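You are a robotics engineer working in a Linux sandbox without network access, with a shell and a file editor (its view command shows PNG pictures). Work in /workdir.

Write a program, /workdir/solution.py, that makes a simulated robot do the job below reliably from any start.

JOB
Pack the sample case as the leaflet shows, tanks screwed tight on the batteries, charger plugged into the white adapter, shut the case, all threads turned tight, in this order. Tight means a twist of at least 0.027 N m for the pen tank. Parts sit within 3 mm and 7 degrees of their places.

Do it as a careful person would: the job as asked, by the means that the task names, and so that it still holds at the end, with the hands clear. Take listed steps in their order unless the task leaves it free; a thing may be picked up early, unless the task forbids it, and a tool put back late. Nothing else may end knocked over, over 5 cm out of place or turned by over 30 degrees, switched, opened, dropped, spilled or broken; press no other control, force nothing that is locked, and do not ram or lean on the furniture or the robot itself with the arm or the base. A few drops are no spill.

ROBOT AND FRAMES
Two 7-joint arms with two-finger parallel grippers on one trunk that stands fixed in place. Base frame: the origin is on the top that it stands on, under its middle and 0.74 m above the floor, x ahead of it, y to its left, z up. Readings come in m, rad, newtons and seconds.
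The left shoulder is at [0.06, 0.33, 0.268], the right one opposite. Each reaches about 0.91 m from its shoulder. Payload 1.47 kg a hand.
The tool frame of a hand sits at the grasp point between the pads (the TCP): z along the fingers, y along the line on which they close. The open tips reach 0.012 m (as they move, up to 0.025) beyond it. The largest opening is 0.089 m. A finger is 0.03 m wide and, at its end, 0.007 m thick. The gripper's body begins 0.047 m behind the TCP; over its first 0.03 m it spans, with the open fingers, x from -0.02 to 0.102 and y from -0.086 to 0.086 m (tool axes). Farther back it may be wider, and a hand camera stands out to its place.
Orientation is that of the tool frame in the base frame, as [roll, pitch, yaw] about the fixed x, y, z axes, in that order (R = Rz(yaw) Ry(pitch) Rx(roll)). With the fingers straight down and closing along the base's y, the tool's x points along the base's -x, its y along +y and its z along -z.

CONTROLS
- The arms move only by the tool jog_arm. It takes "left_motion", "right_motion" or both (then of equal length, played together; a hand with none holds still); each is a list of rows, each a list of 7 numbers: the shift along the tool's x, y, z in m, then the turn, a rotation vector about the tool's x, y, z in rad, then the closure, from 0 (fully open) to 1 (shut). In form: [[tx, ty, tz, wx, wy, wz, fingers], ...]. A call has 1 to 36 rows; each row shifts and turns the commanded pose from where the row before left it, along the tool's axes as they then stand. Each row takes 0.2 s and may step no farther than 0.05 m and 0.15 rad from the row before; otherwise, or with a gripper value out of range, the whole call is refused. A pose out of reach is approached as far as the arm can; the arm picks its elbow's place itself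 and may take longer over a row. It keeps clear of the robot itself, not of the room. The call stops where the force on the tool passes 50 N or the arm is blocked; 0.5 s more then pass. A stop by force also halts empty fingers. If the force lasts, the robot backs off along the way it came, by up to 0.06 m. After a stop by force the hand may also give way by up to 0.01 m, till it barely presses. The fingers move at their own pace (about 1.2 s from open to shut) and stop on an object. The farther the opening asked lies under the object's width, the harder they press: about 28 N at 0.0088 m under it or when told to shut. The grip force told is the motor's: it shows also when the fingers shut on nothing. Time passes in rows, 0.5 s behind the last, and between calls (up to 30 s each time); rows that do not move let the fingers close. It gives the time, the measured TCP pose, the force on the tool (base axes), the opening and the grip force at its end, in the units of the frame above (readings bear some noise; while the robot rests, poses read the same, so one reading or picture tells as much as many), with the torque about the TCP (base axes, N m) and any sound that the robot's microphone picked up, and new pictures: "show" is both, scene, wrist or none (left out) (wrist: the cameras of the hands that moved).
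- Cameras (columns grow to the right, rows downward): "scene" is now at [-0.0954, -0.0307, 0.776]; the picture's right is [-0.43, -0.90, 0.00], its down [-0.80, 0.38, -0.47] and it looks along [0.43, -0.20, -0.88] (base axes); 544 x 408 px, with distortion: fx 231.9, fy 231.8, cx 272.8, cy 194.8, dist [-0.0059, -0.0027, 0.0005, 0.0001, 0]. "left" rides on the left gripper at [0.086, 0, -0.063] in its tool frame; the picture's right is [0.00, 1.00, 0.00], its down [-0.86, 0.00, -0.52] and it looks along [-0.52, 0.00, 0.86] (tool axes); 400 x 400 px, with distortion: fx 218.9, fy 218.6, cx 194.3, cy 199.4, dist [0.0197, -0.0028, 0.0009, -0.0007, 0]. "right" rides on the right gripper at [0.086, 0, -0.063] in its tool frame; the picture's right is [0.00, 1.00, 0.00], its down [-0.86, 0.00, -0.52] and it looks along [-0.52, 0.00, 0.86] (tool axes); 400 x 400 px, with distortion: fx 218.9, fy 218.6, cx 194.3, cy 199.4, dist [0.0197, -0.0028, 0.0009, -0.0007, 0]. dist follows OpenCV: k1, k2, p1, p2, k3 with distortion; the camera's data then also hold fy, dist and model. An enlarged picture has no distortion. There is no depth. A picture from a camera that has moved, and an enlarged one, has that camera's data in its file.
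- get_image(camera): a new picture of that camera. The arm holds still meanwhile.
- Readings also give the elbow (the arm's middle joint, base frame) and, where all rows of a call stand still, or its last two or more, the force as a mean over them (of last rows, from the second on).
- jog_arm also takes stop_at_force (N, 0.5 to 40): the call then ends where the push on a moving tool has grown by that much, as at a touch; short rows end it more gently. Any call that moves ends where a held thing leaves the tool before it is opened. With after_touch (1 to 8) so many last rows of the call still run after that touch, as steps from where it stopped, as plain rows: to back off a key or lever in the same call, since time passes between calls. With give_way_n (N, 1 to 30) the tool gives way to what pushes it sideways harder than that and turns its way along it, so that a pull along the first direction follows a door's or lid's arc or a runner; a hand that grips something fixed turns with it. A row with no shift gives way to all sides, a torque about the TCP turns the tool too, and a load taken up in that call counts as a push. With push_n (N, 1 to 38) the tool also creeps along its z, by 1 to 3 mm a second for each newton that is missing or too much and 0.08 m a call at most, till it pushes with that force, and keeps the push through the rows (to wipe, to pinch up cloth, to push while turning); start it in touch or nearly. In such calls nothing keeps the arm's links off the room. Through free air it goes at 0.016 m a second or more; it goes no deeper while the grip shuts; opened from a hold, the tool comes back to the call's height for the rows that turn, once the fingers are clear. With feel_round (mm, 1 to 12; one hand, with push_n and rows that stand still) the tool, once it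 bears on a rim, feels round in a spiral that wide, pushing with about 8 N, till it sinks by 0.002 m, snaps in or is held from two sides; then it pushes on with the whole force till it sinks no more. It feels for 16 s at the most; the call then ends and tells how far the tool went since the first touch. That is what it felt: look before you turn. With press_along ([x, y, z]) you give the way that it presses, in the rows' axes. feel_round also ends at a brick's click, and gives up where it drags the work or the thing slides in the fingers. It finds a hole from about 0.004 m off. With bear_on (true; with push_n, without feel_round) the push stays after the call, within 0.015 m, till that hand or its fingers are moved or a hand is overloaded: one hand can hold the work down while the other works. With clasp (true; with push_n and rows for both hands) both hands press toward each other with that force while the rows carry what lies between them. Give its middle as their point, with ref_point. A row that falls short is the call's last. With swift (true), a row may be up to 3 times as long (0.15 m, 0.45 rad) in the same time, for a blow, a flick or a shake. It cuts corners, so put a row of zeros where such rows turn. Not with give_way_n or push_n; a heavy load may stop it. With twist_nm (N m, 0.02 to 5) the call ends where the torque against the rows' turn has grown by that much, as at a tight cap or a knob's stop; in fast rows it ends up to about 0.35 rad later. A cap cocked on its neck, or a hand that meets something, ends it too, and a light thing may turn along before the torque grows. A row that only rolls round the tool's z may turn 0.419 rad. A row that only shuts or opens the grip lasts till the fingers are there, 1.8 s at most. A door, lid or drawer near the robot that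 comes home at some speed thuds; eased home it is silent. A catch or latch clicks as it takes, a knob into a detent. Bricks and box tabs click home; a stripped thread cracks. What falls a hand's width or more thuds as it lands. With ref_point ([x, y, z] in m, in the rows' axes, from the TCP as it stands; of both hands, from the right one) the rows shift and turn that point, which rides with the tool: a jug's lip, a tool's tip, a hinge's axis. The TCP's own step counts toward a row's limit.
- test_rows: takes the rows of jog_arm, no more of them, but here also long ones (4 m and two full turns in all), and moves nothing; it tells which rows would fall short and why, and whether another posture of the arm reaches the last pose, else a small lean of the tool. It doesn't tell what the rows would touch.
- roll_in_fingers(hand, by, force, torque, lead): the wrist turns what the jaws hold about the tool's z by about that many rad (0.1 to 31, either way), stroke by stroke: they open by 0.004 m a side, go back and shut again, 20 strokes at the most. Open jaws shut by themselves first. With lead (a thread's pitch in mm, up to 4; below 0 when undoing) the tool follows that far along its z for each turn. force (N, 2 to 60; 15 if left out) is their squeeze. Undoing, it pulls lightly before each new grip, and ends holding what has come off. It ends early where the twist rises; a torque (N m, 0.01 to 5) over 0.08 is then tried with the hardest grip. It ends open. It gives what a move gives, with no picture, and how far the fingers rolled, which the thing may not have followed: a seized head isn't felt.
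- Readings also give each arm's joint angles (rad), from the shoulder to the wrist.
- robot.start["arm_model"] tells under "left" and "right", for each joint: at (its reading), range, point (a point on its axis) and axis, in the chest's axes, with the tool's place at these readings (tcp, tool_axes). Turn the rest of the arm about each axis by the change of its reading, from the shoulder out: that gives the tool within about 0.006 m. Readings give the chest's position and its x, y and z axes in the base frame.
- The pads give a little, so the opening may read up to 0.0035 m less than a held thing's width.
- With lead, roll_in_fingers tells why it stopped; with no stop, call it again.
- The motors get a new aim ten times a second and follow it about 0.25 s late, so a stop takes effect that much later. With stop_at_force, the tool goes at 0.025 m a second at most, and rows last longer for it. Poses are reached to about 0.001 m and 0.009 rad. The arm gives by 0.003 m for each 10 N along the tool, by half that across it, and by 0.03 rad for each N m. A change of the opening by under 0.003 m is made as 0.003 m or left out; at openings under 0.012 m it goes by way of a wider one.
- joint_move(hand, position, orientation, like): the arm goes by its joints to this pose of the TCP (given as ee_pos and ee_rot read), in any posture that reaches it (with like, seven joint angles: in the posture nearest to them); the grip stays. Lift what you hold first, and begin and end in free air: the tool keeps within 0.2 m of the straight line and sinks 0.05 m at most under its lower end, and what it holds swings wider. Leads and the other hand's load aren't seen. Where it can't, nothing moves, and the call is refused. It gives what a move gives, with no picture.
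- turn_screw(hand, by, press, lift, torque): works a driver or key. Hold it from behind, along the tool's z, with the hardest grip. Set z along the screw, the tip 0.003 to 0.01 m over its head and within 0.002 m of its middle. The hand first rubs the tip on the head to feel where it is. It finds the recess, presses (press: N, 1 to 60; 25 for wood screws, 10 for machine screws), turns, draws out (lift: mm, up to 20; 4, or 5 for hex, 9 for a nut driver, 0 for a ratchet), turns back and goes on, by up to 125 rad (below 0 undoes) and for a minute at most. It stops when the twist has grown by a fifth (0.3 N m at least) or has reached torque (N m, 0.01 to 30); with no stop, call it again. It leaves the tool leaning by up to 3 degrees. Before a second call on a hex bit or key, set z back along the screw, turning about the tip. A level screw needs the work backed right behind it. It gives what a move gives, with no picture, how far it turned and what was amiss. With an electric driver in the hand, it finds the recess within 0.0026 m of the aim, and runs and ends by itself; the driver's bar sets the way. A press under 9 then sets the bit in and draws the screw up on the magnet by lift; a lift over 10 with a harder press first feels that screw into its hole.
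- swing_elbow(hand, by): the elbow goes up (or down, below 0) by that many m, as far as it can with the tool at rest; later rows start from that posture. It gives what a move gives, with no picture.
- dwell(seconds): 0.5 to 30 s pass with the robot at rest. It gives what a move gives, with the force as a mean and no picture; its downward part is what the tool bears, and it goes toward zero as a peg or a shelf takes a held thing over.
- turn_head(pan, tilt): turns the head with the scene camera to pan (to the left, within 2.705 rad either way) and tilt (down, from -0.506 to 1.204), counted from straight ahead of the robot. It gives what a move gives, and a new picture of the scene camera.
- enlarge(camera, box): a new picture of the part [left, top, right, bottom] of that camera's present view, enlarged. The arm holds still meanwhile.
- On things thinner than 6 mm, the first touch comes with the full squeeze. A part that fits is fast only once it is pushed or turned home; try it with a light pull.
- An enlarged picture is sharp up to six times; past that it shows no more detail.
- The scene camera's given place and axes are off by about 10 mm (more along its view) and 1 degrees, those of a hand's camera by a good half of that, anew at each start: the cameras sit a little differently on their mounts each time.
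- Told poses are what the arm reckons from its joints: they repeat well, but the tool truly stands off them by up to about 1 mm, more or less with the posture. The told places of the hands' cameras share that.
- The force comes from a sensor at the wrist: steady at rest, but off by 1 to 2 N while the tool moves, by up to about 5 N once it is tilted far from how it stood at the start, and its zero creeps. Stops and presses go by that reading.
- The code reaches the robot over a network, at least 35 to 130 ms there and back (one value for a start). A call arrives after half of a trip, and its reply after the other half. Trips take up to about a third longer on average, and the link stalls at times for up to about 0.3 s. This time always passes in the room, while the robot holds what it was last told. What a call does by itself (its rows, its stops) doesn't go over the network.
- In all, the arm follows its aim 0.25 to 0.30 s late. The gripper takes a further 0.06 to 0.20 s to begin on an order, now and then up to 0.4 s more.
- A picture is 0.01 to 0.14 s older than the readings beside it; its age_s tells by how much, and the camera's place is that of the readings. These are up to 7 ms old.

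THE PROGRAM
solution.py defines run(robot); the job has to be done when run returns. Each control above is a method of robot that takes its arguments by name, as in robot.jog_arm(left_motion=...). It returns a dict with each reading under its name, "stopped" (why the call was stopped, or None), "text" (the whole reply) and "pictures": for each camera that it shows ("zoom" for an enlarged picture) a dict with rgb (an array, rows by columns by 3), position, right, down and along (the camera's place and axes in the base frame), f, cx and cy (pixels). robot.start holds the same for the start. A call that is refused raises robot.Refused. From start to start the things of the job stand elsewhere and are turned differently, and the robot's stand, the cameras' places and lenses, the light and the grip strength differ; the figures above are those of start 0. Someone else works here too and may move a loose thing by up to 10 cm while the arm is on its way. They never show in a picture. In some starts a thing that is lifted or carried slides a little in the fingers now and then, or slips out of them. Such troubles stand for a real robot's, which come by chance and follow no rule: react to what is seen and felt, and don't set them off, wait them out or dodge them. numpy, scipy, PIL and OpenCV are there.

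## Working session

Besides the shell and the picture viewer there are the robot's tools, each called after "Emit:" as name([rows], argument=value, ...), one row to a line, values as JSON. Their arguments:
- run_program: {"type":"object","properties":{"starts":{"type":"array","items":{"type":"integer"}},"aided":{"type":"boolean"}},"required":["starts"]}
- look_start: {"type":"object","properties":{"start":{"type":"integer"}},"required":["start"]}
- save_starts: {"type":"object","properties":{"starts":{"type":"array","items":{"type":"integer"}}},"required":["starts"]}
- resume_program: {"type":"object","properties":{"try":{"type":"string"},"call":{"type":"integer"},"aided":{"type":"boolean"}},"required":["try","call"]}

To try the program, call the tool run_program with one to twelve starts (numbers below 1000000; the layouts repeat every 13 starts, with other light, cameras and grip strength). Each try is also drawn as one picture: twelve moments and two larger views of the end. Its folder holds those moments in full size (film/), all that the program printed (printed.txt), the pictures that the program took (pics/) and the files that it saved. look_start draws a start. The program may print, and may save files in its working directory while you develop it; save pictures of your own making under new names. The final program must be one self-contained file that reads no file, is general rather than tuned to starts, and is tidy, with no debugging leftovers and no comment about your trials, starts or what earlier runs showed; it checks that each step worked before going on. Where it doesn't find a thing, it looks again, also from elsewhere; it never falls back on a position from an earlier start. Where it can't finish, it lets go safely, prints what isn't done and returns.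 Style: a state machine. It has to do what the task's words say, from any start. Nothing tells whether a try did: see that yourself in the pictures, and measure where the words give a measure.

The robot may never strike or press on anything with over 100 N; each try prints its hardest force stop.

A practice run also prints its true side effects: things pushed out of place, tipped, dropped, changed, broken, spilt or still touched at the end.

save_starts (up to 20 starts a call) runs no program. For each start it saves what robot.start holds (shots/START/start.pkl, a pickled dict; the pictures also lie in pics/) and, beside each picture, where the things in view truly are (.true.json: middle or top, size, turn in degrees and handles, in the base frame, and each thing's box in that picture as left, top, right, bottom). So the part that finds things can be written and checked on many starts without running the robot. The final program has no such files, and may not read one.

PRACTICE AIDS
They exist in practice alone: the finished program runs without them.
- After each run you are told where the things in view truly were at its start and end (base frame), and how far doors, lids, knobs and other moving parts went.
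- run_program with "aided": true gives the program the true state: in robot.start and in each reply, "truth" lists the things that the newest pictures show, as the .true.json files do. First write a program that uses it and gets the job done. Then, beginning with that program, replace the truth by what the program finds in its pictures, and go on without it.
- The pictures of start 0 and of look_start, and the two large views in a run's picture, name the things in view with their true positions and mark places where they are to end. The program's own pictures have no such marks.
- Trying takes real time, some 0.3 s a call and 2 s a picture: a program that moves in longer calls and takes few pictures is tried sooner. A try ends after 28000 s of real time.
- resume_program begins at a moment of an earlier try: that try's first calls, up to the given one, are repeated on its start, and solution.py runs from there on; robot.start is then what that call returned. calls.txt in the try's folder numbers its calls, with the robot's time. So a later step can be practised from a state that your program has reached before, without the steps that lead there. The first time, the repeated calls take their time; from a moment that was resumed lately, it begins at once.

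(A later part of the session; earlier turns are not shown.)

```bash
cd /workdir && cat src/a_geom.py src/b_arm.py
```

```text
"""Pack the sample case as its leaflet shows and shut it.

The hand cameras are calibrated on their own fingers, every part is found by its colours and measured by
fitting its outline, and the arms move on routes that are checked against the lid, the room and each other.
Poses are 4 x 4 matrices in the base frame; lengths are in metres unless a table says millimetres.
"""
import itertools
from dataclasses import dataclass, field
from enum import Enum, auto

import cv2
import numpy as np
from scipy.sparse.csgraph import dijkstra
from scipy.spatial import cKDTree
from scipy.spatial.transform import Rotation

MM = 0.001
DEG = np.pi / 180
UP = np.array([0.0, 0.0, 1.0])


class Trouble(Exception):
    """A step did not work; the state machine takes stock and tries it again."""


class NoWay(Trouble):
    """No free posture or route was found."""


class Refusal(Trouble):
    """The robot refused a call, and nothing moved."""


# ---------------------------------------------------------------- geometry

def shift(x=0.0, y=0.0, z=0.0):
    pose = np.eye(4)
    pose[:3, 3] = x, y, z
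    return pose


def turn(x=0.0, y=0.0, z=0.0):
    pose = np.eye(4)
    pose[:3, :3] = cv2.Rodrigues(np.array([x, y, z], float))[0]
    return pose


def inv(pose):
    return np.linalg.inv(pose)


def apply(pose, points):
    """Points (..., n, 3) carried by a pose or by a stack of poses."""
    points = np.asarray(points, float)
    if points.ndim == 1:
        return pose[..., :3, :3] @ points + pose[..., :3, 3]
    return points @ np.swapaxes(pose[..., :3, :3], -1, -2) + pose[..., None, :3, 3]


def unit(vectors):
    return vectors / np.maximum(np.linalg.norm(vectors, axis=-1, keepdims=True), 1e-12)


def rotvec(pose):
    return Rotation.from_matrix(pose[..., :3, :3]).as_rotvec()


def nudge(pose, change):
    """The pose shifted by change[:3] and turned about its origin by change[3:], both in the outer frame."""
    moved = turn(*change[3:]) @ pose
    moved[:3, 3] = pose[:3, 3] + change[:3]
    return moved


def offset(start, end):
    """The change that nudges start onto end."""
    return np.r_[end[:3, 3] - start[:3, 3], rotvec(end @ inv(start))]


def close_by(pose, other, distance, angle):
    change = offset(pose, other)
    return np.linalg.norm(change[:3]) < distance and np.linalg.norm(change[3:]) < angle


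def raised(pose, height):
    return shift(z=height) @ pose


def heading(vector):
    return np.arctan2(vector[1], vector[0])


def angle_between(a, b):
    return np.arccos(np.clip(unit(a) @ unit(b), -1, 1))


def frame(origin, x_axis, z_hint):
    """The pose with this origin and x axis whose z axis lies nearest to z_hint."""
    x_axis = unit(np.asarray(x_axis, float))
    y_axis = unit(np.cross(z_hint, x_axis))
    pose = shift(*origin)
    pose[:3, :3] = np.c_[x_axis, y_axis, np.cross(x_axis, y_axis)]
    return pose


def aligned(pose, like):
    """The pose of a round part, rolled about its axis to agree with another."""
    return frame(pose[:3, 3], pose[:3, 0], like[:3, 2])


def pointing_down(yaw, lean=0.0):
    """Fingers down with the camera's side at this heading; the hand's top leans toward that side."""
    return turn(z=yaw) @ turn(x=np.pi) @ turn(y=-lean)


def box_distance(pose, half, points):
    """Signed distance of points from a box."""
    beyond = np.abs((points - pose[:3, 3]) @ pose[:3, :3]) - half
    return np.linalg.norm(np.maximum(beyond, 0), axis=-1) + np.minimum(beyond.max(-1), 0)


def ball_distance(balls, points):
    """Signed distance of points from the nearest of some balls (x, y, z, radius)."""
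    squares = (points ** 2).sum(-1)[..., None] - 2 * points @ balls[:, :3].T + (balls[:, :3] ** 2).sum(-1)
    return (np.sqrt(np.abs(squares)) - balls[:, 3]).min(-1, initial=np.inf)


# ---------------------------------------------------------------- arms and routes

FULL_OPENING = 0.0887
# Balls round the right arm's links with all joints at zero, from its base: link, x, y, z, radius (mm).
LINK_BALLS = np.array([
    (0, 0, 0, 30, 64), (0, 0, 0, 90, 50), (0, 0, 0, 140, 50), (1, 0, 0, 200, 50), (1, 0, -10, 268, 56),
    (1, 0, 40, 268, 54), (2, 0, 110, 268, 28), (2, 0, 95, 315, 48), (2, 0, 85, 370, 50), (2, 0, 40, 390, 55),
    (2, 0, 0, 400, 55), (3, 0, 0, 470, 48), (3, 30, 0, 530, 50), (3, 52, 0, 561, 50), (3, 52, -40, 561, 50),
    (3, 40, 0, 590, 45), (4, 52, -85, 561, 48), (4, 30, -85, 620, 40), (4, -10, -50, 680, 50),
    (4, -25, 0, 710, 48), (5, -25, 0, 770, 45), (5, -25, 20, 830, 40), (5, -25, 50, 903, 45),
    (6, -25, -20, 903, 45), (6, -65, -10, 900, 45), (6, -101, 0, 890, 42), (6, -101, 0, 940, 42),
    (7, -101, 0, 990, 40), (7, -101, 0, 1035, 43)])
# Balls round the gripper's body, the box on its back and its camera, in the tool frame: x, y, z, radius (mm).
BODY_BALLS = np.array([
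    (0, 28, -70, 28), (0, -28, -70, 28), (0, 0, -70, 28), (0, 18, -100, 36), (0, -18, -100, 36),
    (-38, 0, -92, 22), (-38, 0, -110, 22), (93, 0, -75, 21), (65, 0, -97, 15)])
# Boxes round the head's foot and stalk, the leaflet's stand and the two walls: pose and half sizes.
ROOM = [(shift(-0.025, 0, 0.07), (0.07, 0.045, 0.07)), (shift(0.04, 0, 0.085), (0.035, 0.022, 0.022)),
        (shift(-0.06, -0.01, 0.4), (0.085, 0.04, 0.4)), (shift(-0.05, -0.64, 0.107) @ turn(y=-28 * DEG), (0.06, 0.24, 0.15)),
        (shift(0, 0.96, 0.5), (2, 0.5, 1)), (shift(-0.64, 0, 0.5), (0.5, 2, 1))]
TABLE = shift(z=-0.5), (2, 2, 0.504)
WORK_AREA = np.array([(0.08, -0.82), (0.42, 0.30)])
TABLE_AREA = np.array([(0.08, -0.88), (0.48, 0.38)])
ROUTE_FLOOR = 0.045
ROUTE_MARGIN = 0.012
CHOICE_MARGIN = 0.006
WORK_MARGIN = 0.002
NO_LOAD = np.zeros((0, 4))


def finger_tip(opening):
    """How far the finger tips reach beyond the TCP at this opening."""
    return np.sqrt(0.055 ** 2 - (0.035465 - (FULL_OPENING - opening) / 2) ** 2) - 0.030039


def finger_balls(opening):
    """Balls round the knuckles (first four) and the fingers, in the tool frame."""
    half, tip = opening / 2, finger_tip(opening)
    side = [(0, 0.033 + 0.7 * half, -0.042, 0.021), (0, 0.016 + half, -0.02, 0.017)]
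    side += [(x, half + 0.005, tip - z, 0.0085) for x in (-0.008, 0.008) for z in (0.009, 0.026)]
    return np.array([(x, sign * y, z, r) for x, y, z, r in side for sign in (1, -1)])


class Arm:
    """Kinematics of one arm, for stacks of postures."""

    def __init__(self, start, side):
        model, chest = start["arm_model"][side], np.array(start["chest position"])
        self.mirror = 1 if side == "right" else -1
        self.reading, self.limits = np.array(model["at"]), np.array(model["range"])
        self.axes, self.points = unit(np.array(model["axis"], float)), np.array(model["point"]) + chest
        self.twists = np.zeros((7, 4, 4))
        for twist, axis, point in zip(self.twists, self.axes, self.points):
            twist[:3, :3] = np.cross(np.eye(3), axis)
            twist[:3, 3] = np.cross(point, axis)
        self.tool_at_reading = frame(np.array(model["tcp"]) + chest, model["tool_axes"][0], model["tool_axes"][2])
        self.base = self.points[0] * (1, 1, 0)
        self.link_of = LINK_BALLS[:, 0]
        upright = LINK_BALLS[:, 1:4] * (MM, self.mirror * MM, MM) + self.base
        self.centres = apply(inv(self.links(np.zeros(7)))[self.link_of], upright[:, None])

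    def links(self, joints):
        change = (joints - self.reading)[..., None, None]
        steps = np.eye(4) + np.sin(change) * self.twists + (1 - np.cos(change)) * (self.twists @ self.twists)
        poses = [np.broadcast_to(np.eye(4), steps.shape[:-3] + (4, 4))]
        for joint in range(7):
            poses.append(poses[-1] @ steps[..., joint, :, :])
        return np.stack(poses, -3)

    def tool(self, joints):
        return self.links(joints)[..., 7, :, :] @ self.tool_at_reading

    def balls(self, joints, tool_balls):
        """Centres and radii of the balls round the links, followed by those that ride with the tool."""
        links = self.links(joints)
        on_links = apply(links[..., self.link_of, :, :], self.centres)[..., 0, :]
        on_tool = apply(links[..., 7, :, :] @ self.tool_at_reading, tool_balls[:, :3])
        return np.concatenate([on_links, on_tool], -2), np.r_[LINK_BALLS[:, 4] * MM, tool_balls[:, 3]]

    def solve(self, goal, joints, rounds):
        """The postures nearest to the given ones that put the tool at the goal, and which of them get there."""
        for _ in range(rounds):
            links = self.links(joints)
            tool = links[:, 7] @ self.tool_at_reading
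            axes = (links[:, :7, :3, :3] @ self.axes[:, :, None])[..., 0]
            levers = tool[:, None, :3, 3] - apply(links[:, :7], self.points[:, None])[:, :, 0]
            error = np.c_[goal[..., :3, 3] - tool[:, :3, 3],
                          0.3 * rotvec(goal[..., :3, :3] @ np.swapaxes(tool[:, :3, :3], 1, 2))]
            effect = np.concatenate([np.cross(axes, levers), 0.3 * axes], 2)
            step = (effect @ np.linalg.solve(np.swapaxes(effect, 1, 2) @ effect + 1e-4 * np.eye(6),
                                             error[..., None]))[..., 0]
            step /= np.maximum(1, np.abs(step).max(1, keepdims=True) / 0.5)
            joints = np.clip(joints + step, self.limits[:, 0] + 0.08, self.limits[:, 1] - 0.08)
        return joints, np.linalg.norm(error, axis=1) < 1.5 * MM

    def seeds(self, goal):
        """Rough postures with the elbow up, from which to solve for a goal."""
        bearing = self.mirror * heading(apply(goal, (0, 0, -0.2)) - self.base)
        return np.array([(bearing - elbow, -0.3, elbow, 2.3, wrist, 1.2, roll) for elbow in (-1.2, -0.6, 0, 0.6, 1.2)
                         for wrist in (-1.2, 0, 1.2) for roll in (-2.0, 0, 2.0)])


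class Planner:
    """Clearance, postures and routes of one arm.

    Nothing may touch the walls. The floors (boxes too) and the balls round other things are kept clear of as well,
    except by the finger tips and their load at work.
    """

    def __init__(self, arm, joints, opening, load, walls, floors, things):
        self.arm, self.joints, self.walls, self.floors, self.things = arm, joints, walls, floors, things
        self.loaded = len(load) > 0
        self.tool_balls = np.vstack([BODY_BALLS * MM, finger_balls(opening), load])
        link_of = np.r_[arm.link_of, np.full(len(self.tool_balls), 8)]
        self.tips = np.arange(len(link_of)) >= len(LINK_BALLS) + len(BODY_BALLS) + 4
        self.moving = link_of >= 2
        near, far = link_of[:, None], link_of[None]
        self.pairs = np.nonzero((near <= 2) & (far >= 5) | (near <= 4) & (far >= 7) | (near == 5) & (far == 8))

    def clearance(self, joints, working=False):
        """The least gap of each posture."""
        centres, radii = self.arm.balls(joints, self.tool_balls)
        first, second = self.pairs
        own = np.linalg.norm(centres[:, first] - centres[:, second], axis=-1) - radii[first] - radii[second]
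        walls = np.min([box_distance(*box, centres) for box in self.walls], 0)
        rest = np.min([box_distance(*box, centres) for box in self.floors] + [ball_distance(self.things, centres)], 0)
        gaps = np.minimum(walls, np.where(self.tips & working, np.inf, rest)) - radii
        return np.minimum(gaps[:, self.moving].min(1), own.min(1))

    def lowest(self, joints):
        centres, radii = self.arm.balls(joints, self.tool_balls)
        return (centres[..., 2] - radii)[:, self.moving].min(1)

    def follow(self, joints, poses):
        """Where straight moves through the poses lead from each posture, and the least gap on the way."""
        least = self.clearance(joints, working=True)
        for start, end in zip(poses, poses[1:]):
            change = offset(start, end)
            count = int(max(np.linalg.norm(change[:3]) / 0.03, np.linalg.norm(change[3:]) / 0.15)) + 1
            for step in range(1, count + 1):
                joints, reached = self.arm.solve(nudge(start, change * step / count), joints, 3)
                least = np.where(reached, np.minimum(least, self.clearance(joints, working=True)), -1)
        return joints, least

    def postures(self, poses, margin=ROUTE_MARGIN):
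        """(cost, posture) at the first pose, best first, from which the others are reached in straight moves."""
        joints, reached = self.arm.solve(poses[0], np.vstack([self.joints, self.arm.seeds(poses[0])]), 22)
        joints = joints[reached]
        if not len(joints):
            return []
        ends, gaps = self.follow(joints, poses)
        slack = np.minimum(np.abs(joints[..., None] - self.arm.limits), np.abs(ends[..., None] - self.arm.limits))
        costs = (60 * np.maximum(0.035 - gaps, 0) + 2 * np.maximum(0.4 - slack.min((1, 2)), 0)
                 + 0.1 * np.abs(joints - self.joints).max(1) + 0.15 * np.abs(joints[:, 2])
                 + 0.1 * np.abs(joints[:, 4]) + np.maximum(0.3 - joints[:, 5], 0))
        return [(costs[k], joints[k]) for k in np.argsort(costs) if gaps[k] >= margin]

    def route(self, goal, shunned):
        """Postures that lead to the goal on straight lines of the joints and round the shunned ones, or None.

        A load stays low over the table.
        """
        ends = np.array([self.joints, goal])
        berths = [(posture, min(0.3, 0.8 * np.abs(ends - posture).max(1).min())) for posture in shunned]
        places = self.arm.tool(ends)[:, :3, 3]
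        margin = min(ROUTE_MARGIN, self.clearance(ends).min() - 2 * MM)
        floor = min(ROUTE_FLOOR, self.lowest(ends).min() - 2 * MM)
        low = np.minimum(WORK_AREA[0], places[:, :2].min(0) - 0.01)
        high = np.maximum(WORK_AREA[1], places[:, :2].max(0) + 0.01)
        random = np.random.default_rng(0)
        for count, headroom in ((0, 0.04), (60, 0.04), (150, 0.08), (200, 0.25), (400, 0.35)):
            ceiling = places[:, 2].max() + (headroom if self.loaded else headroom + 0.15)

            def free(joints):
                at = self.arm.tool(joints)[:, :3, 3]
                over_table = (at[:, :2] > low).all(1) & (at[:, :2] < high).all(1)
                return np.all([self.clearance(joints) >= margin, self.lowest(joints) > floor, at[:, 2] < ceiling,
                               over_table | (not self.loaded)]
                              + [np.abs(joints - posture).max(1) >= berth for posture, berth in berths], 0)

            nodes = ends
            if count:
                share = np.clip(random.uniform(-0.2, 1.2, (count, 1)), 0, 1)
                seeds = ends[0] + share * (ends[1] - ends[0]) + random.normal(0, 0.1 + headroom, (count, 7))
                vias = self.arm.tool(seeds)
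                vias[:, :2, 3] += random.normal(0, 0.06, (count, 2))
                vias[:, 2, 3] = random.uniform(places[:, 2].min(), ceiling, count)
                joints = self.arm.solve(vias, seeds, 6)[0]
                nodes = np.vstack([ends, joints[free(joints)]])
            path = self._shortest(nodes, free)
            if path:
                return path
        return None

    @staticmethod
    def _shortest(nodes, free):
        """The shortest free way from the first node to the second; edges are checked only when they are needed."""
        weights = np.linalg.norm((nodes[:, None] - nodes) * (1, 1, 0.7, 1, 0.5, 0.7, 0.4), axis=-1) ** 1.2 + 0.1
        checked = set()
        for _ in range(250):
            lengths, before = dijkstra(weights, indices=1, return_predecessors=True)
            if np.isinf(lengths[0]):
                return None
            path = [0]
            while path[-1] != 1:
                path.append(before[path[-1]])
            for a, b in sorted(set(zip(path, path[1:])) - checked):
                if not free(np.linspace(nodes[a], nodes[b], int(np.abs(nodes[a] - nodes[b]).max() / 0.04) + 2)).all():
                    weights[a, b] = weights[b, a] = 0
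                    break
                checked.add((a, b))
            else:
                return list(nodes[path[1:]])
        return None
```

```bash
cd /workdir && cat src/c_shapes.py src/d_vision.py
```

```text
# ---------------------------------------------------------------- shapes

SIDES = np.arange(24) * 2 * np.pi / 24


def ring(half_y, half_z=None, corner=None):
    """A rounded rectangle or a circle, as its reach (mm) toward each of the SIDES."""
    half_z = half_y if half_z is None else half_z
    corner = min(half_y, half_z) if corner is None else corner
    return (half_y - corner) * np.abs(np.cos(SIDES)) + (half_z - corner) * np.abs(np.sin(SIDES)) + corner


def along(corners, spacing, closed=False):
    """Evenly spaced points of a polygon, and its direction at each."""
    corners = np.vstack([corners, corners[:1]]) if closed else np.asarray(corners, float)
    legs = np.diff(corners, axis=0)
    ends = np.cumsum(np.linalg.norm(legs, axis=1))
    count = int(ends[-1] / spacing + 0.5)
    run = (np.arange(count) + 0.5) * ends[-1] / max(count, 1)
    leg = np.searchsorted(ends, run)
    return corners[leg + 1] - unit(legs)[leg] * (ends[leg] - run)[:, None], unit(legs)[leg]


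class Shape:
    """Coloured convex solids, each lofted between two sections along x: (colour, x0, section0, x1, section1) in mm."""

    def __init__(self, solids):
        self.solids = solids
        self.colours = np.array([solid[0] for solid in solids] + ["outside"])
        half = (SIDES[1] - SIDES[0]) / 2
        planes, corners = [], []
        for _, x0, section0, x1, section1 in solids:
            slope = (section1 - section0) / (x1 - x0)
            sides = np.c_[-slope, np.cos(SIDES), np.sin(SIDES), (section0 - slope * x0) * MM]
            planes.append(np.vstack([sides, (-1, 0, 0, -x0 * MM), (1, 0, 0, x1 * MM)]))
            corners.append([np.c_[np.full(len(SIDES), x),
                                  (np.roll(reach, -1) * -np.sin(SIDES) + reach * np.sin(SIDES + 2 * half)),
                                  (np.roll(reach, -1) * np.cos(SIDES) - reach * np.cos(SIDES + 2 * half))]
                            * (MM, MM / np.sin(2 * half), MM / np.sin(2 * half))
                            for x, reach in ((x0, section0), (x1, section1))])
        self.planes, self.corners = np.array(planes), np.array(corners)
        self.low, self.high = self.corners.min((0, 1, 2)), self.corners.max((0, 1, 2))
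        self.middle, self.size = (self.low + self.high) / 2, self.high - self.low

    def __add__(self, other):
        return Shape(self.solids + other.solids)

    def cast(self, eye, points, grown=0.0):
        """Along the sight lines from the eye to the points: how far the shape is, and which solid (-1: none)."""
        room = (self.planes[..., 3] + grown - self.planes[..., :3] @ eye).astype(np.float32)[..., None]
        rate = (self.planes[..., :3] @ unit(points - eye).T + 1e-9).astype(np.float32)
        depth = room / rate
        enter, leave = np.where(rate < 0, depth, 0).max(1), np.where(rate > 0, depth, np.inf).min(1)
        enter = np.where(enter < leave, enter, np.inf)
        return enter.min(0), np.where(np.isfinite(enter.min(0)), enter.argmin(0), -1)

    def outline(self, eye, spacing=1.2 * MM):
        """The colour borders that the eye sees: points, directions across them, and the colours on both sides."""
        lines = []
        for solid, (planes, (first, last)) in enumerate(zip(self.planes, self.corners)):
            facing = planes[:len(SIDES), :3] @ eye > planes[:len(SIDES), 3]
            pieces = [along(first, spacing, True), along(last, spacing, True)]
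            pieces += [along([first[k], last[k]], spacing) for k in np.nonzero(facing != np.roll(facing, -1))[0]]
            lines += [(points, tangents, np.full(len(points), solid)) for points, tangents in pieces]
        points, tangents, own = (np.concatenate(column) for column in zip(*lines))
        across = unit(np.cross(tangents, points - eye))
        depth, solid = (a.reshape(2, -1) for a in self.cast(eye, np.vstack([points - 0.15 * MM * across,
                                                                           points + 0.15 * MM * across])))
        open_view = (solid == own) | (depth > np.linalg.norm(points - eye, axis=1) - 0.5 * MM)
        colours = self.colours[solid]
        keep = (solid == own).any(0) & open_view.all(0) & (colours[0] != colours[1])
        return points[keep], across[keep], colours[:, keep]

    def balls(self, pose):
        """Balls along x that fill the shape."""
        radius = self.size.min() / 2
        places = np.linspace(self.low[0] + radius, self.high[0] - radius, int(self.size[0] / radius))
        return np.c_[apply(pose, np.outer(places, (1, 0, 0))), np.full(len(places), radius)]

    def distance(self, pose, points):
        return box_distance(pose @ shift(*self.middle), self.size / 2, points)

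    def resting(self, rotation):
        """The pose in which the shape, turned so, rests on the origin with its middle above it."""
        return raised(rotation, np.abs(rotation[2, :3]) @ self.size / 2) @ shift(*-self.middle)

    def points(self, pose):
        return apply(pose, self.corners.reshape(-1, 3))


def turned(*stations):
    """A round shape from stations (x, radius, colour up to the next station or None) in mm."""
    return Shape([(colour, x0, ring(r0), x1, ring(r1))
                  for (x0, r0, colour), (x1, r1, _) in zip(stations, stations[1:]) if colour])


def block(colour, x0, x1, half_y, half_z, corner):
    """A box with rounded edges."""
    steps = [(corner * (1 - np.cos(angle)), corner * (1 - np.sin(angle))) for angle in (12 * DEG, 45 * DEG, 78 * DEG)]
    stations = [(x0 + x, cut) for x, cut in steps] + [(x1 - x, cut) for x, cut in steps[::-1]]
    stations = [(x, ring(half_y - cut, half_z - cut, corner - cut)) for x, cut in stations]
    return Shape([(colour, *first, *last) for first, last in zip(stations, stations[1:])])


def battery_shape(colour):
    return turned((-82.1, 6, colour), (-81.1, 7, "metal"), (-78.2, 7, colour), (-6.05, 7, "metal"), (-0.5, 7, "metal"),
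                  (0, 6.5, None), (-1, 4.2, "hole"), (0.03, 4.2, None))


def bottle_shape(colour):
    return turned((0, 8.05, "cream"), (1.45, 9.5, "cream"), (4.15, 9.5, colour), (36.15, 9.5, "cream"),
                  (39.6, 9.5, "cream"), (42.1, 7.3, colour), (59.5, 7.3, colour), (62.1, 4.9, None))


TANK = turned((-4.65, 2, "metal"), (-3.75, 2.9, "metal"), (0, 2.9, None), (0, 6.3, "metal"), (0.75, 7.05, "metal"),
              (9.1, 7.05, "blue"), (41.1, 7.05, "metal"), (45.6, 7.05, "metal"), (47.15, 5.45, "black"), (47.2, 5.4, None),
              (47.15, 4.5, "black"), (61.5, 4.5, "black"), (62.15, 3.85, None))
CAR_ADAPTER = turned((0, 10.8, "black"), (1.65, 12.45, "black"), (5.25, 12.45, "orange"), (8, 12.45, "black"),
                     (19.1, 12.45, "black"), (20.1, 11.45, None), (20.1, 9.5, "black"), (52.2, 9.5, "black"),
                     (55.3, 6.8, None), (55.3, 2.4, "metal"), (57.5, 2.4, "metal"), (58, 1.9, None))
CHARGER = (block("black", -33.65, 0, 9.9, 6.9, 2.5) + turned((-34.05, 5.55, "metal"), (-33, 5.55, None))
           + turned((-34.1, 3.35, "black"), (-33, 3.35, None))
           + Shape([("white", -0.1, ring(6.05, 2.3, 0), 9.1, ring(6.05, 2.3, 0)),
                    ("white", 9.1, ring(6.05, 2.3, 0), 9.9, ring(5.45, 1.7, 0))]))
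ADAPTER = block("white", 0, 40, 15, 12, 1.2) + Shape([("hole", -0.05, ring(6.4, 2.65, 0), 1, ring(6.4, 2.65, 0))])
TIN = turned((0, 15.2, "orange"), (0.5, 15.7, "orange"), (18.9, 15.7, "orange"), (19.9, 14.7, None))
COIL = (turned((0, 4.6, "outside"), (8, 4.6, None), (9.7, 7.2, "metal"), (9.8, 7.2, None), (9.8, 6.47, "metal"),
               (19.1, 6.47, None), (19.1, 6.65, "navy"), (20.6, 6.65, None), (20.6, 6.47, "white"), (21.1, 6.47, "white"),
               (22, 5.55, None)) + turned((21, 2.53, "black"), (22.05, 2.53, None)))


def finger_boxes(opening):
    """The two fingers' plates, backings and knuckles, and the palm, in the tool frame: middle and half sizes."""
    half, tip = opening / 2, finger_tip(opening)
    side = [(half + 0.0035, tip - 0.03, (0.016, 0.0035, 0.03)), (half + 0.012, tip - 0.043, (0.008, 0.006, 0.035)),
            (half + 0.014, tip - 0.05, (0.012, 0.008, 0.018)), (0.026 + 0.8 * half, -0.045, (0.012, 0.018, 0.013))]
    return [((0, sign * y, z), size) for y, z, size in side for sign in (1, -1)] + [((0, 0, -0.065), (0.022, 0.12, 0.019))]


def hidden_by_fingers(tool, opening, eye, points, margin=0.8 * MM):
    """Which sight lines pass through a finger, or close by one, be it before the point or behind it."""
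    eye, points = apply(inv(tool), eye), apply(inv(tool), points)
    rate = points - eye + 1e-12
    hidden = np.zeros(len(points), bool)
    for middle, half in finger_boxes(opening):
        a, b = (np.subtract(middle, half) - margin - eye) / rate, (np.add(middle, half) + margin - eye) / rate
        hidden |= np.minimum(a, b).max(1).clip(0) < np.maximum(a, b).min(1)
    return hidden


# ---------------------------------------------------------------- vision

# Colours against the boards' grey, as logarithms: brightness, red over green, green over blue.
PALETTE = {"red": (-0.5, 0.88, -0.09), "yellow": (0, 0.12, 0.72), "green": (-0.4, -0.79, 0.3), "brown": (-0.6, 0.29, 0.22),
           "purple": (-0.45, 0.27, -0.54), "blue": (0.1, -0.28, -0.13), "orange": (-0.2, 0.37, 0.62)}
# Colours told by their contrast with what lies beside them: the step in brightness, and their tint.
SHADES = {"white": (0.25, 0, 0), "cream": (0.25, 0.05, 0.16), "black": (-0.2, 0, 0)}


class Picture:
    """An undistorted picture with its camera's pose (x right, y down, z along the view)."""

    def __init__(self, shot, pose, grey=0.0):
        self.pose, self.eye, self.maps = pose, pose[:3, 3], {}
        self.focal, self.centre = shot["f"], np.array([shot["cx"], shot["cy"]])
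        self.size = np.array(shot["rgb"].shape[1::-1])
        self.tones = np.log(cv2.GaussianBlur(shot["rgb"].astype(np.float32), (0, 0), 0.8) + 12) - np.float32(grey)

    def pixels(self, points):
        local = (points - self.eye) @ self.pose[:3, :3]
        return self.centre + self.focal * local[..., :2] / np.maximum(local[..., 2:], 0.01)

    def shows(self, pixels, border=2):
        return ((pixels > border) & (pixels < self.size - 1 - border)).all(-1)

    def conceals(self, points, hidden):
        """Which points lie outside the picture or, by hidden(eye, points), behind something."""
        return ~self.shows(self.pixels(points), 3) | hidden(self.eye, points)

    def on_level(self, pixels, height):
        """Where the sight lines of the pixels meet a level plane."""
        rays = np.c_[(pixels - self.centre) / self.focal, np.ones(len(pixels))] @ self.pose[:3, :3].T
        return self.eye + rays * (height - self.eye[2]) / np.minimum(rays[:, 2:], -1e-3)

    def sample(self, image, pixels):
        pixels = pixels.astype(np.float32)
        return cv2.remap(image, pixels[..., 0], pixels[..., 1], cv2.INTER_LINEAR, borderMode=cv2.BORDER_REPLICATE)

    def grey(self):
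        """The tone of the boards and the foam: of all that is not dark in the work area, the less yellow part."""
        pixels = self.pixels(work_grid(4 * MM, 0.0))
        tones = self.sample(self.tones, pixels[None, self.shows(pixels, 40)])[0]
        tones = tones[tones.mean(1) > np.percentile(tones.mean(1), 80) - 0.8]
        yellow = tones[:, 0] - tones[:, 2]
        return np.median(tones[yellow < np.percentile(yellow, 10) + 0.12], 0)

    def likeness(self, colour):
        """A map of how well each pixel agrees with a colour; a step of 1 is a clear border."""
        if colour not in self.maps:
            light, tint = self.tones.mean(2), -np.diff(self.tones) @ np.complex64([1, 1j])
            if colour in SHADES:
                step, *wanted = SHADES[colour]
                self.maps[colour] = light / step - np.abs(tint - complex(*wanted)) / 0.2
            else:
                brightness, *wanted = PALETTE[colour]
                ratio = tint / complex(*wanted)
                self.maps[colour] = (np.clip((np.abs(ratio) - 0.4) / 0.25, 0, 1)
                                     * np.exp(-(np.angle(ratio) / 0.25) ** 2 - ((light - brightness) / 0.9) ** 2))
        return self.maps[colour]

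    def edges(self, points, across, brighter, reach):
        """For each outline point the strongest edge near it: its pixel, its normal and a weight.

        brighter is +1 or -1 where the picture is known to get brighter or darker across the outline, else 0.
        """
        pixels = self.pixels(points)
        tangent = unit(self.pixels(points + 0.1 * MM * np.cross(unit(points - self.eye), across)) - pixels)
        normal = np.c_[tangent[:, 1], -tangent[:, 0]]
        normal *= np.sign(((self.pixels(points + 0.1 * MM * across) - pixels) * normal).sum(1, keepdims=True))
        steps = np.arange(-reach - 2, reach + 2.01, 0.5)
        lines = pixels[:, None] + steps[:, None] * normal[:, None]
        profile = np.mean([self.sample(self.tones, lines + side * tangent[:, None]) for side in (-1.5, 0, 1.5)], 0)
        profile = np.exp(profile) / np.exp(profile.mean(1, keepdims=True))
        slope, steps = profile[:, 2:] - profile[:, :-2], steps[1:-1]
        strength = np.linalg.norm(slope, axis=2) * (slope.sum(2) * brighter[:, None] >= 0)
        before, here, after = strength[:, :-2], strength[:, 1:-1], strength[:, 2:]
        merit = np.sqrt(here) * (here >= before) * (here > after) * np.exp(-(steps[1:-1] / reach) ** 2)
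        best = np.arange(len(points)), merit.argmax(1)
        a, b, c = before[best], here[best], after[best]
        found = steps[1:-1][best[1]] + 0.25 * (a - c) / np.minimum(a - 2 * b + c, -1e-9)
        weight = np.clip(b / 0.08 - 0.25, 0, 1) * (merit[best] > 0) * self.shows(pixels, 3)
        return pixels + np.clip(found, -reach - 1, reach + 1)[:, None] * normal, normal, weight


def fit(views, pose, spread, reach, axes=np.eye(3), prior=None, pivot=(0, 0, 0)):
    """Lay a model's outline on the edges of pictures; gives the pose and the share of the outline that was found.

    views holds (picture, outline) pairs, where outline(picture, pose) gives the points, their directions across
    and the brighter side in the model's frame. spread tells how far the pose may lie from the prior (three
    shifts along the axes, three turns about the model's pivot), and reach how far off edges are sought at first.
    """
    prior = pose if prior is None else prior
    scale = np.kron(np.eye(2), axes.T) / np.array(spread)[:, None]
    stiffness, share, to_pivot = scale.T @ scale, 0.0, shift(*pivot)
    for stage, shrink in enumerate((1, 0.7, 0.45, 0.3, 0.2, 0.12)):
        if stage % 2 == 0:
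            outlines = [outline(picture, pose) for picture, outline in views]
        matches = []
        for (picture, _), (points, across, brighter) in zip(views, outlines):
            if len(points) < 8:
                return prior, 0.0
            density = picture.focal / np.linalg.norm(apply(pose, points.mean(0)) - picture.eye)
            near = max(2.0, shrink * reach * density)
            found = picture.edges(apply(pose, points), across @ pose[:3, :3].T, brighter, near)
            matches.append((picture, points, *found, near, max(0.3, 0.06 * MM * density)))
        for _ in range(3):
            normal_matrix, agreeing = stiffness.copy(), []
            gradient = stiffness @ offset(prior @ to_pivot, pose @ to_pivot)
            for picture, points, pixels, normal, weight, near, noise in matches:
                placed = apply(pose, points)
                local = (placed - picture.eye) @ picture.pose[:3, :3]
                misfit = ((picture.pixels(placed) - pixels) * normal).sum(1)
                effect = np.c_[normal, -(normal * local[:, :2]).sum(1) / local[:, 2]] @ picture.pose[:3, :3].T
                effect *= picture.focal / local[:, 2:]
                effect = np.c_[effect, np.cross(placed - apply(pose, pivot), effect)]
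                trust = weight / (1 + (misfit / max(2 * noise, near / 3)) ** 2) ** 2 * 40 / len(points) / noise ** 2
                normal_matrix += effect.T @ (effect * trust[:, None])
                gradient += effect.T @ (trust * misfit)
                agreeing.append((weight > 0) & (np.abs(misfit) < 3 * noise))
            pose = nudge(pose @ to_pivot, -np.linalg.solve(normal_matrix, gradient)) @ inv(to_pivot)
            share = np.concatenate(agreeing).mean()
    return pose, share


def shape_outline(shape, hidden, light=("white", "cream")):
    """The outline function of a part; hidden(eye, points) tells which points other things hide."""
    def outline(picture, pose):
        points, across, colours = shape.outline(apply(inv(pose), picture.eye))
        shade = 1.0 * np.isin(colours, light) - np.isin(colours, ("black", "navy", "hole"))
        keep = ~picture.conceals(apply(pose, points), hidden)
        return points[keep], across[keep], np.sign(shade[1] - shade[0])[keep]
    return outline


def in_batches(score, poses):
    return np.concatenate([np.zeros(0)] + [score(poses[k:k + 4000]) for k in range(0, len(poses), 4000)])


def spread_out(places, stances):
    """Each of the stances at each of the places."""
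    poses = np.repeat(np.array(stances)[None], len(places), 0)
    poses[..., :3, 3] += places[:, None]
    return poses.reshape(-1, 4, 4)


def search(score, poses, moves, keep=8):
    """The best poses by a score: the given ones are ranked, then the best are improved by ever smaller moves."""
    mixes = np.array(list(itertools.product((0, -1, 1), repeat=len(moves)))) @ np.array(moves)
    poses = poses[np.argsort(-in_batches(score, poses))[:keep]]
    for size in (1, 0.5, 0.5, 0.25):
        tries = np.repeat(poses[:, None], len(mixes), 1)
        tries[..., :3, :3] = Rotation.from_rotvec(size * mixes[:, 3:]).as_matrix() @ tries[..., :3, :3]
        tries[..., :3, 3] += size * mixes[:, :3]
        values = score(tries.reshape(-1, 4, 4)).reshape(len(poses), -1)
        poses, values = tries[np.arange(len(poses)), values.argmax(1)], values.max(1)
    order = np.argsort(-values)
    return poses[order], values[order]


def lattice(pose, moves, counts):
    """The pose nudged by all whole multiples of the moves, up to counts either way."""
    mixes = np.array(list(itertools.product(*[range(-count, count + 1) for count in counts]))) @ np.array(moves)
    poses = np.tile(pose, (len(mixes), 1, 1))
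    poses[:, :3, :3] = Rotation.from_rotvec(mixes[:, 3:]).as_matrix() @ pose[:3, :3]
    poses[:, :3, 3] += mixes[:, :3]
    return poses


def contrast_score(picture, points, across, brighter, width):
    """A score of poses: how far the picture gets brighter, darker or at least different across an outline as it should."""
    def score(poses):
        inner, outer = (picture.sample(picture.tones, picture.pixels(apply(poses, points + side * width * across)))
                        for side in (-1, 1))
        step = np.where(brighter == 0, np.abs(outer - inner).max(2), (outer - inner).mean(2) * brighter)
        return np.clip(step, -0.3, 0.3).mean(1) / 0.3
    return score


def colour_score(picture, shape, eye, width, hidden=None):
    """A score of poses: how far the shape's colours, as seen from an eye in its frame, begin and end where they should."""
    points, across, _ = shape.outline(eye, 1.5 * width)
    pairs = np.array([points - width * across, points + width * across])
    colours = shape.colours[shape.cast(eye, pairs.reshape(-1, 3))[1]].reshape(2, -1)
    usable = (colours[0] != colours[1]) & (~(hidden(pairs[0]) | hidden(pairs[1])) if hidden else True)
    groups = [(colour, np.concatenate([pairs[:, usable & (colours[0] == colour)], pairs[::-1, usable & (colours[1] == colour)]], 1))
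              for colour in (*PALETTE, *SHADES)]
    groups = [(colour, samples) for colour, samples in groups if samples.size]
    weights = np.sqrt([samples.size for _, samples in groups])

    def score(poses):
        total = np.zeros(len(poses))
        for (colour, samples), weight in zip(groups, weights):
            inside, outside = (picture.sample(picture.likeness(colour), picture.pixels(apply(poses, side))) for side in samples)
            total += weight / weights.sum() * np.clip(inside - outside, -1, 1).mean(1)
        return total
    return score


def work_grid(spacing, height):
    """Points all over the part of the table where things may lie."""
    (x0, y0), (x1, y1) = TABLE_AREA
    return np.stack(np.meshgrid(np.arange(x0, x1, spacing), np.arange(y0, y1, spacing), height), -1).reshape(-1, 3)


def search_near(score, pose, steps, counts, pivot, axes=np.eye(3)):
    """The best poses, and their scores, up to counts steps away: three shifts along the axes, three turns about the pivot."""
    to_pivot, searched = shift(*pivot), np.nonzero(counts)[0]
    moves = (np.kron(np.eye(2), axes.T) * np.array(steps)[:, None])[searched]
    poses, values = search(lambda poses: score(poses @ inv(to_pivot)),
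                           lattice(pose @ to_pivot, moves, np.array(counts)[searched]), moves, 3)
    return poses @ inv(to_pivot), values


# How far a resting part is sought (in steps of 2 mm and 5 degrees), and how far it may then be fitted.
ON_ITS_LEVEL = (6, 6, 0, 0, 0, 7), (5 * MM, 5 * MM, 0.5 * MM, 0.01, 0.01, 0.1)
ANYHOW = (6, 6, 6, 1, 1, 2), (5 * MM, 5 * MM, 5 * MM, 0.1, 0.1, 0.1)


def locate(shape, pose, views, counts, spread):
    """The pose near a given one that suits (picture, hidden) pairs best, its colour score and its share of the outline."""
    def agreement(near, width):
        scores = [colour_score(picture, shape, apply(inv(near), picture.eye), width,
                               lambda points: picture.conceals(apply(near, points), hidden)) for picture, hidden in views]
        return lambda poses: np.mean([score(poses) for score in scores], 0)

    for counts in (counts, np.minimum(counts, (1, 1, 1, 1, 1, 2))):
        pose = search_near(agreement(pose, 1.3 * MM), pose, [2 * MM] * 3 + [5 * DEG] * 3, counts, shape.middle)[0][0]
    pose, share = fit([(picture, shape_outline(shape, hidden)) for picture, hidden in views], pose, spread, 2 * MM,
                      pivot=shape.middle)
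    return pose, agreement(pose, MM)(pose[None])[0], share


def combine(sightings):
    """The nudge that sets a part on its mate, from (eye, part's pose, mate's pose) for each camera.

    A camera is trusted across its line of sight far more than along it.
    """
    weights, sums = np.zeros((6, 6)), np.zeros(6)
    for eye, part, mate in sightings:
        sideways = unit(np.cross(mate[:3, 0], part[:3, 3] - eye))
        weight = np.eye(6)
        weight[:3, :3] += 30 * np.outer(sideways, sideways)
        weight[3:, 3:] += 30 * np.outer(np.cross(mate[:3, 0], sideways), np.cross(mate[:3, 0], sideways))
        weights, sums = weights + weight, sums + weight @ offset(part, mate)
    return np.linalg.solve(weights, sums)


def stitch(shots):
    """One shot from overlapping enlarged shots of a view, from the top left one to the bottom right one."""
    first, last = shots[0], shots[-1]
    size = [int(len(last["rgb"]) + first[key] - last[key]) - 2 for key in ("cx", "cy")]
    canvas = np.zeros((size[1], size[0], 3), np.float32)
    for shot in shots:
        scale = first["f"] / shot["f"]
        onto = np.array([[scale, 0, first["cx"] - scale * shot["cx"]], [0, scale, first["cy"] - scale * shot["cy"]]])
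        tile = cv2.warpAffine(shot["rgb"].astype(np.float32), onto, size, borderValue=(np.nan,) * 3)
        covered = np.isfinite(tile[..., 0])
        shared = covered & (canvas.min(2) > 40)
        exposure = np.median(canvas[shared] / (tile[shared] + 0.1)) if shared.any() else 1.0
        canvas[covered] = exposure * tile[covered]
    return {**first, "rgb": canvas}
```

```bash
cd /workdir && cat src/e_models.py src/f_parts.py
```

```text
# ---------------------------------------------------------------- the fingers and the case as the cameras see them

# Straight edges of a finger (mm): from and to (x, y beyond the pad's face, z beyond the tip), and the way out.
FINGER_EDGES = [((16.05, 6.98, -14), (16.05, 6.98, -5), (1, 1, 0)), ((15.17, 2.8, -1.8), (15.17, 6.2, -1.8), (1, 0, 1)),
                ((-11, 0.06, -1.57), (10, 0.06, -1.57), (0, -1, 1)),
                ((-14.56, 0.06, -30), (-14.56, 0.06, -6), (-1, -1, 0)),
                ((7.99, 13.96, -27), (7.99, 13.96, -14), (1, 1, 0))]

FOAM_TOP = 0.026
HINGE_X = -0.0895
BOTTLE_ROWS = (13.55, -24.45, -62.5, -100.5)
PEN_ROWS = (63.55, 31.55)
COIL_ROWS = (107.55, 81.55, 55.55)
BOTTLE_TAG_X, PEN_TAG_Y = -78.7, -118.2
# Openings in the foam (mm; x toward the case's front, y to its left): x0, x1, y0, y1, or x, y and radius.
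POCKETS = ([(x - 7.72, x + 7.72, -113.4, 32.4) for x in PEN_ROWS]
           + [(12.5, 80.5, -66.5, -38.5), (14.35, 40.75, 88.75, 110.35), (17.05, 38.05, 50.7, 88.75),
              (3.55, 51.55, 60.55, 82.55), (-33.75, 0.3, 46.85, 68.3), (-75.25, -33.75, 41.9, 73.3),
              (-39.5, -17.5, -119.6, 34.55)]
           + [(-50.9, -7.7, y - 10.25, y + 10.25) for y in BOTTLE_ROWS]
           + [(-71.25, -50.9, y - 8, y + 8) for y in BOTTLE_ROWS])
ROUND_POCKETS = [(63.5, y, 6.67) for y in COIL_ROWS] + [(-50.5, 100.6, 16.7)]


def finger_outline(opening):
    pieces = []
    for (start, end, out), sign in itertools.product(FINGER_EDGES, (1, -1)):
        points, tangents = along((np.array([start, end]) * MM + (0, opening / 2, finger_tip(opening))) * (1, sign, 1), MM)
        pieces.append((points, tangents, np.tile(np.multiply(out, (1, sign, 1)), (len(points), 1))))
    points, tangents, out = (np.concatenate(column) for column in zip(*pieces))

    def outline(picture, pose):
        across = unit(np.cross(tangents, points - apply(inv(pose), picture.eye)))
        keep = picture.shows(picture.pixels(apply(pose, points)))
        return points[keep], across[keep], np.sign((across * out).sum(1))[keep]
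    return outline


def in_pockets(points, grown=0.0):
    """In how many of the foam's openings each point of the case lies."""
    x, y = points[..., 0] / MM, points[..., 1] / MM
    return (sum((x > x0 - grown) & (x < x1 + grown) & (y > y0 - grown) & (y < y1 + grown) for x0, x1, y0, y1 in POCKETS)
            + sum(np.hypot(x - cx, y - cy) < radius + grown for cx, cy, radius in ROUND_POCKETS))


def rectangle(x0, x1, y0, y1):
    return along(np.array([(x0, y0, 0), (x1, y0, 0), (x1, y1, 0), (x0, y1, 0)]) * MM, 2.5 * MM, True)


def foam_edges():
    """Points on the edges that the foam shows, the way from each onto the foam, and 1 where that is the brighter side."""
    rims = [rectangle(*pocket) for pocket in POCKETS]
    rims += [along(np.c_[x + radius * np.cos(SIDES), y + radius * np.sin(SIDES), 0 * SIDES] * MM, 2 * MM, True)
             for x, y, radius in ROUND_POCKETS]
    points, tangents = (np.concatenate(column) for column in zip(*rims))
    out = np.cross(tangents, UP)
    keep = np.all([(in_pockets(points + MM * (out + side * tangents)) == 0)
                   & (in_pockets(points + MM * (side * tangents - out)) > 0) for side in (-1.2, 1.2)], 0)
    border, way = along(np.array([(-85.4, -122.4, 0), (84.5, -122.4, 0), (84.5, 121.6, 0), (-85.4, 121.6, 0)]) * MM, 4 * MM)
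    edges = [(points[keep], tangents[keep], 1), (border, -way, 1)]
    edges += [(*rectangle(BOTTLE_TAG_X - 5, BOTTLE_TAG_X + 5, y - 11.05, y + 11.05), 0) for y in BOTTLE_ROWS]
    return (np.vstack([points for points, _, _ in edges]), np.cross(np.vstack([way for _, way, _ in edges]), UP),
            np.concatenate([np.full(len(points), brighter) for points, _, brighter in edges]))


FOAM_POINTS, FOAM_ACROSS, FOAM_BRIGHTER = foam_edges()


def case_outline(hidden):
    def outline(picture, pose):
        keep = ~picture.conceals(apply(pose, FOAM_POINTS), hidden)
        return FOAM_POINTS[keep], FOAM_ACROSS[keep], FOAM_BRIGHTER[keep]
    return outline


# ---------------------------------------------------------------- the parts

UPRIGHT = turn(y=-90 * DEG)
RACK_HEIGHT = 0.02
BOTTLE_COLOURS = ("red", "yellow", "green", "brown")
PEN_COLOURS = ("white", "purple")


def placed_at(x, y, z, yaw):
    """A pose from millimetres and degrees."""
    return shift(x * MM, y * MM, z * MM) @ turn(z=yaw * DEG)


def on_end(pose):
    return abs(pose[2, 0]) > 0.7


@dataclass(eq=False)
class Grip:
    """A pose of the tool in a part's frame, the width between the pads there, and how much worse than the best it is."""
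    pose: np.ndarray
    width: float
    drawback: float


def grips(width, *ways, base=np.eye(4), flipped=2.5):
    """Grips from above on something that lies along x, each with the camera toward either end.

    A way is (place of the finger's middle along x, depth of its lowest point under the axis, lean of the hand's top
    toward +x) in mm and degrees. The camera sees the part best from the side that the hand leans away from.
    """
    found = []
    for flip, (rank, (place, depth, lean)) in itertools.product((1, -1), enumerate(ways)):
        side, lean = flip * (1 if lean <= 0 else -1), lean * DEG
        height = 4 + 12 * abs(np.sin(lean)) - 4 * np.cos(lean) - depth
        pose = shift(place * MM, 0, height * MM) @ pointing_down(np.pi * (side < 0), lean * side)
        found.append(Grip(base @ pose @ shift(z=-finger_tip(width * MM)), width * MM, 0.6 * rank + (flipped if flip < 0 else 0)))
    return [grip for grip in found if np.isfinite(grip.drawback)]


@dataclass(eq=False)
class Part:
    """A thing to pack, and what is known of it.

    seat is its place in the case's frame, and mate the part that is still to be joined to it. mark tells its ends
    apart: a spot, the way that the spot faces, and a step from it onto plain colour. height is that of its middle on
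    the rack, pose where it last rested, and failures holds the poses at which it was sought or gripped in vain.
    """
    name: str
    shape: Shape
    colour: str
    grips: list
    seat: np.ndarray = None
    mate: object = None
    is_round: bool = True
    stands: bool = False
    mark: tuple = None
    height: float = RACK_HEIGHT
    pose: np.ndarray = None
    failures: list = field(default_factory=list)
    known: bool = False
    level_known: bool = False
    loose: bool = False
    packed: bool = False

    @property
    def centre(self):
        return apply(self.pose, self.shape.middle)

    def join_mate(self):
        self.shape, self.mate = self.shape + self.mate.shape, None

    def alike(self, pose, like):
        """A measured pose; the roll of a round part cannot be seen and is taken from another."""
        return aligned(pose, like) if self.is_round else pose

    def stances(self):
        """The ways in which the part can rest, the proper one first."""
        lying = [np.eye(4)] if self.is_round else [np.eye(4), turn(x=90 * DEG)]
        standing = [turn(z=np.pi) @ UPRIGHT, inv(UPRIGHT)] if self.shape.size[0] < 0.05 else []
        return standing + lying if self.stands else lying + standing

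    def uprightness(self, pose):
        """1 in the proper stance, 0 on its side, -1 upside down."""
        return round(pose[2, 0] if self.stands else abs(pose[2, 2]))

    def spare_grips(self, pose):
        """Grips across the part at rest in any pose, each with a stance in which it can set the part down again."""
        ahead = heading(pose[:3, 2 if on_end(pose) else 0])
        found = [(grip, self.stances()[0]) for grip in self.grips if self.uprightness(pose) == 1]
        for quarter in range(4):
            base = inv(pose) @ shift(*apply(pose, self.shape.middle)) @ turn(z=ahead + quarter * 90 * DEG)
            stance = np.round(turn(*rotvec(inv(base))))
            tipped = turn(y=90 * DEG) @ stance
            length, width, _ = np.abs(stance[:3, :3]) @ self.shape.size / MM
            if width < 50:
                plain = grips(width, (0, 3, 0), (0, 3, -20), (0, 3, -35), base=base, flipped=1.0)
                found += [(grip, stance) for grip in plain]
            if width < 50 and self.uprightness(tipped) > self.uprightness(stance):
                leaning = [(min(7, length / 2 - 10), 5, lean) for lean in (-57, -62)]
                found += [(grip, tipped) for grip in grips(width, *leaning, base=base, flipped=np.inf)]
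        return found


def make_parts():
    """The parts in the leaflet's order. The seats of pens and bottles are set once their tags have been read."""
    battery = grips(14, (-15.5, 6, -25), (-14, 7, -35), (-33.5, 4.5, 25), (-34, 6, 35))
    tank = grips(14, (27.5, 6, -25), (27.5, 6, -15), (10.5, 5, 20), flipped=np.inf)
    bottle = grips(19, (28.5, 5, -30), (29.5, 6, -35), (28, 4, -25), (30.5, 6, -45))
    adapter = Part("white adapter", ADAPTER, "white", grips(30, (18, 0, -55), (18, 0, -60), flipped=np.inf), is_round=False,
                   mark=((0, 0, 0), (-1, 0, 0), (0, 0, 0.007)))
    parts = [Part(f"{colour} battery", battery_shape(colour), colour, battery, mate=Part(f"tank {number}", TANK, "blue", tank),
                  mark=((-0.016, 0, 0.007), UP, (0.006, 0, 0))) for number, colour in enumerate(PEN_COLOURS, 1)]
    parts += [Part("car adapter", CAR_ADAPTER, "black", grips(19.6, (45.5, 5, -25), (46.5, 5, -35)),
                   placed_at(27.55, 109.55, 1.7, -90)),
              Part("charger", CHARGER, "black", grips(20, (-9, 4, -45), (-10, 4, -52), flipped=np.inf),
                   placed_at(-34.5, 57.6, 0.6, 180), adapter, is_round=False)]
    parts += [Part(f"{colour} bottle", bottle_shape(colour), colour, bottle) for colour in BOTTLE_COLOURS]
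    parts += [Part("tin", TIN, "orange", grips(31.4, (6, 0, -40), (6, 0, -33), (6, 0, -48), (6, 0, -56), base=shift(0.0095) @ inv(UPRIGHT)),
                   placed_at(-50.5, 100.6, -6.7, 180) @ UPRIGHT, stands=True, height=0.014)]
    parts += [Part(f"coil {number}", COIL, "white", grips(13, (0, 0, 0), base=shift(0.011) @ inv(UPRIGHT), flipped=0),
                   placed_at(63.5, y, -7.7, 90) @ UPRIGHT, stands=True) for number, y in enumerate(COIL_ROWS, 1)]
    return parts
```

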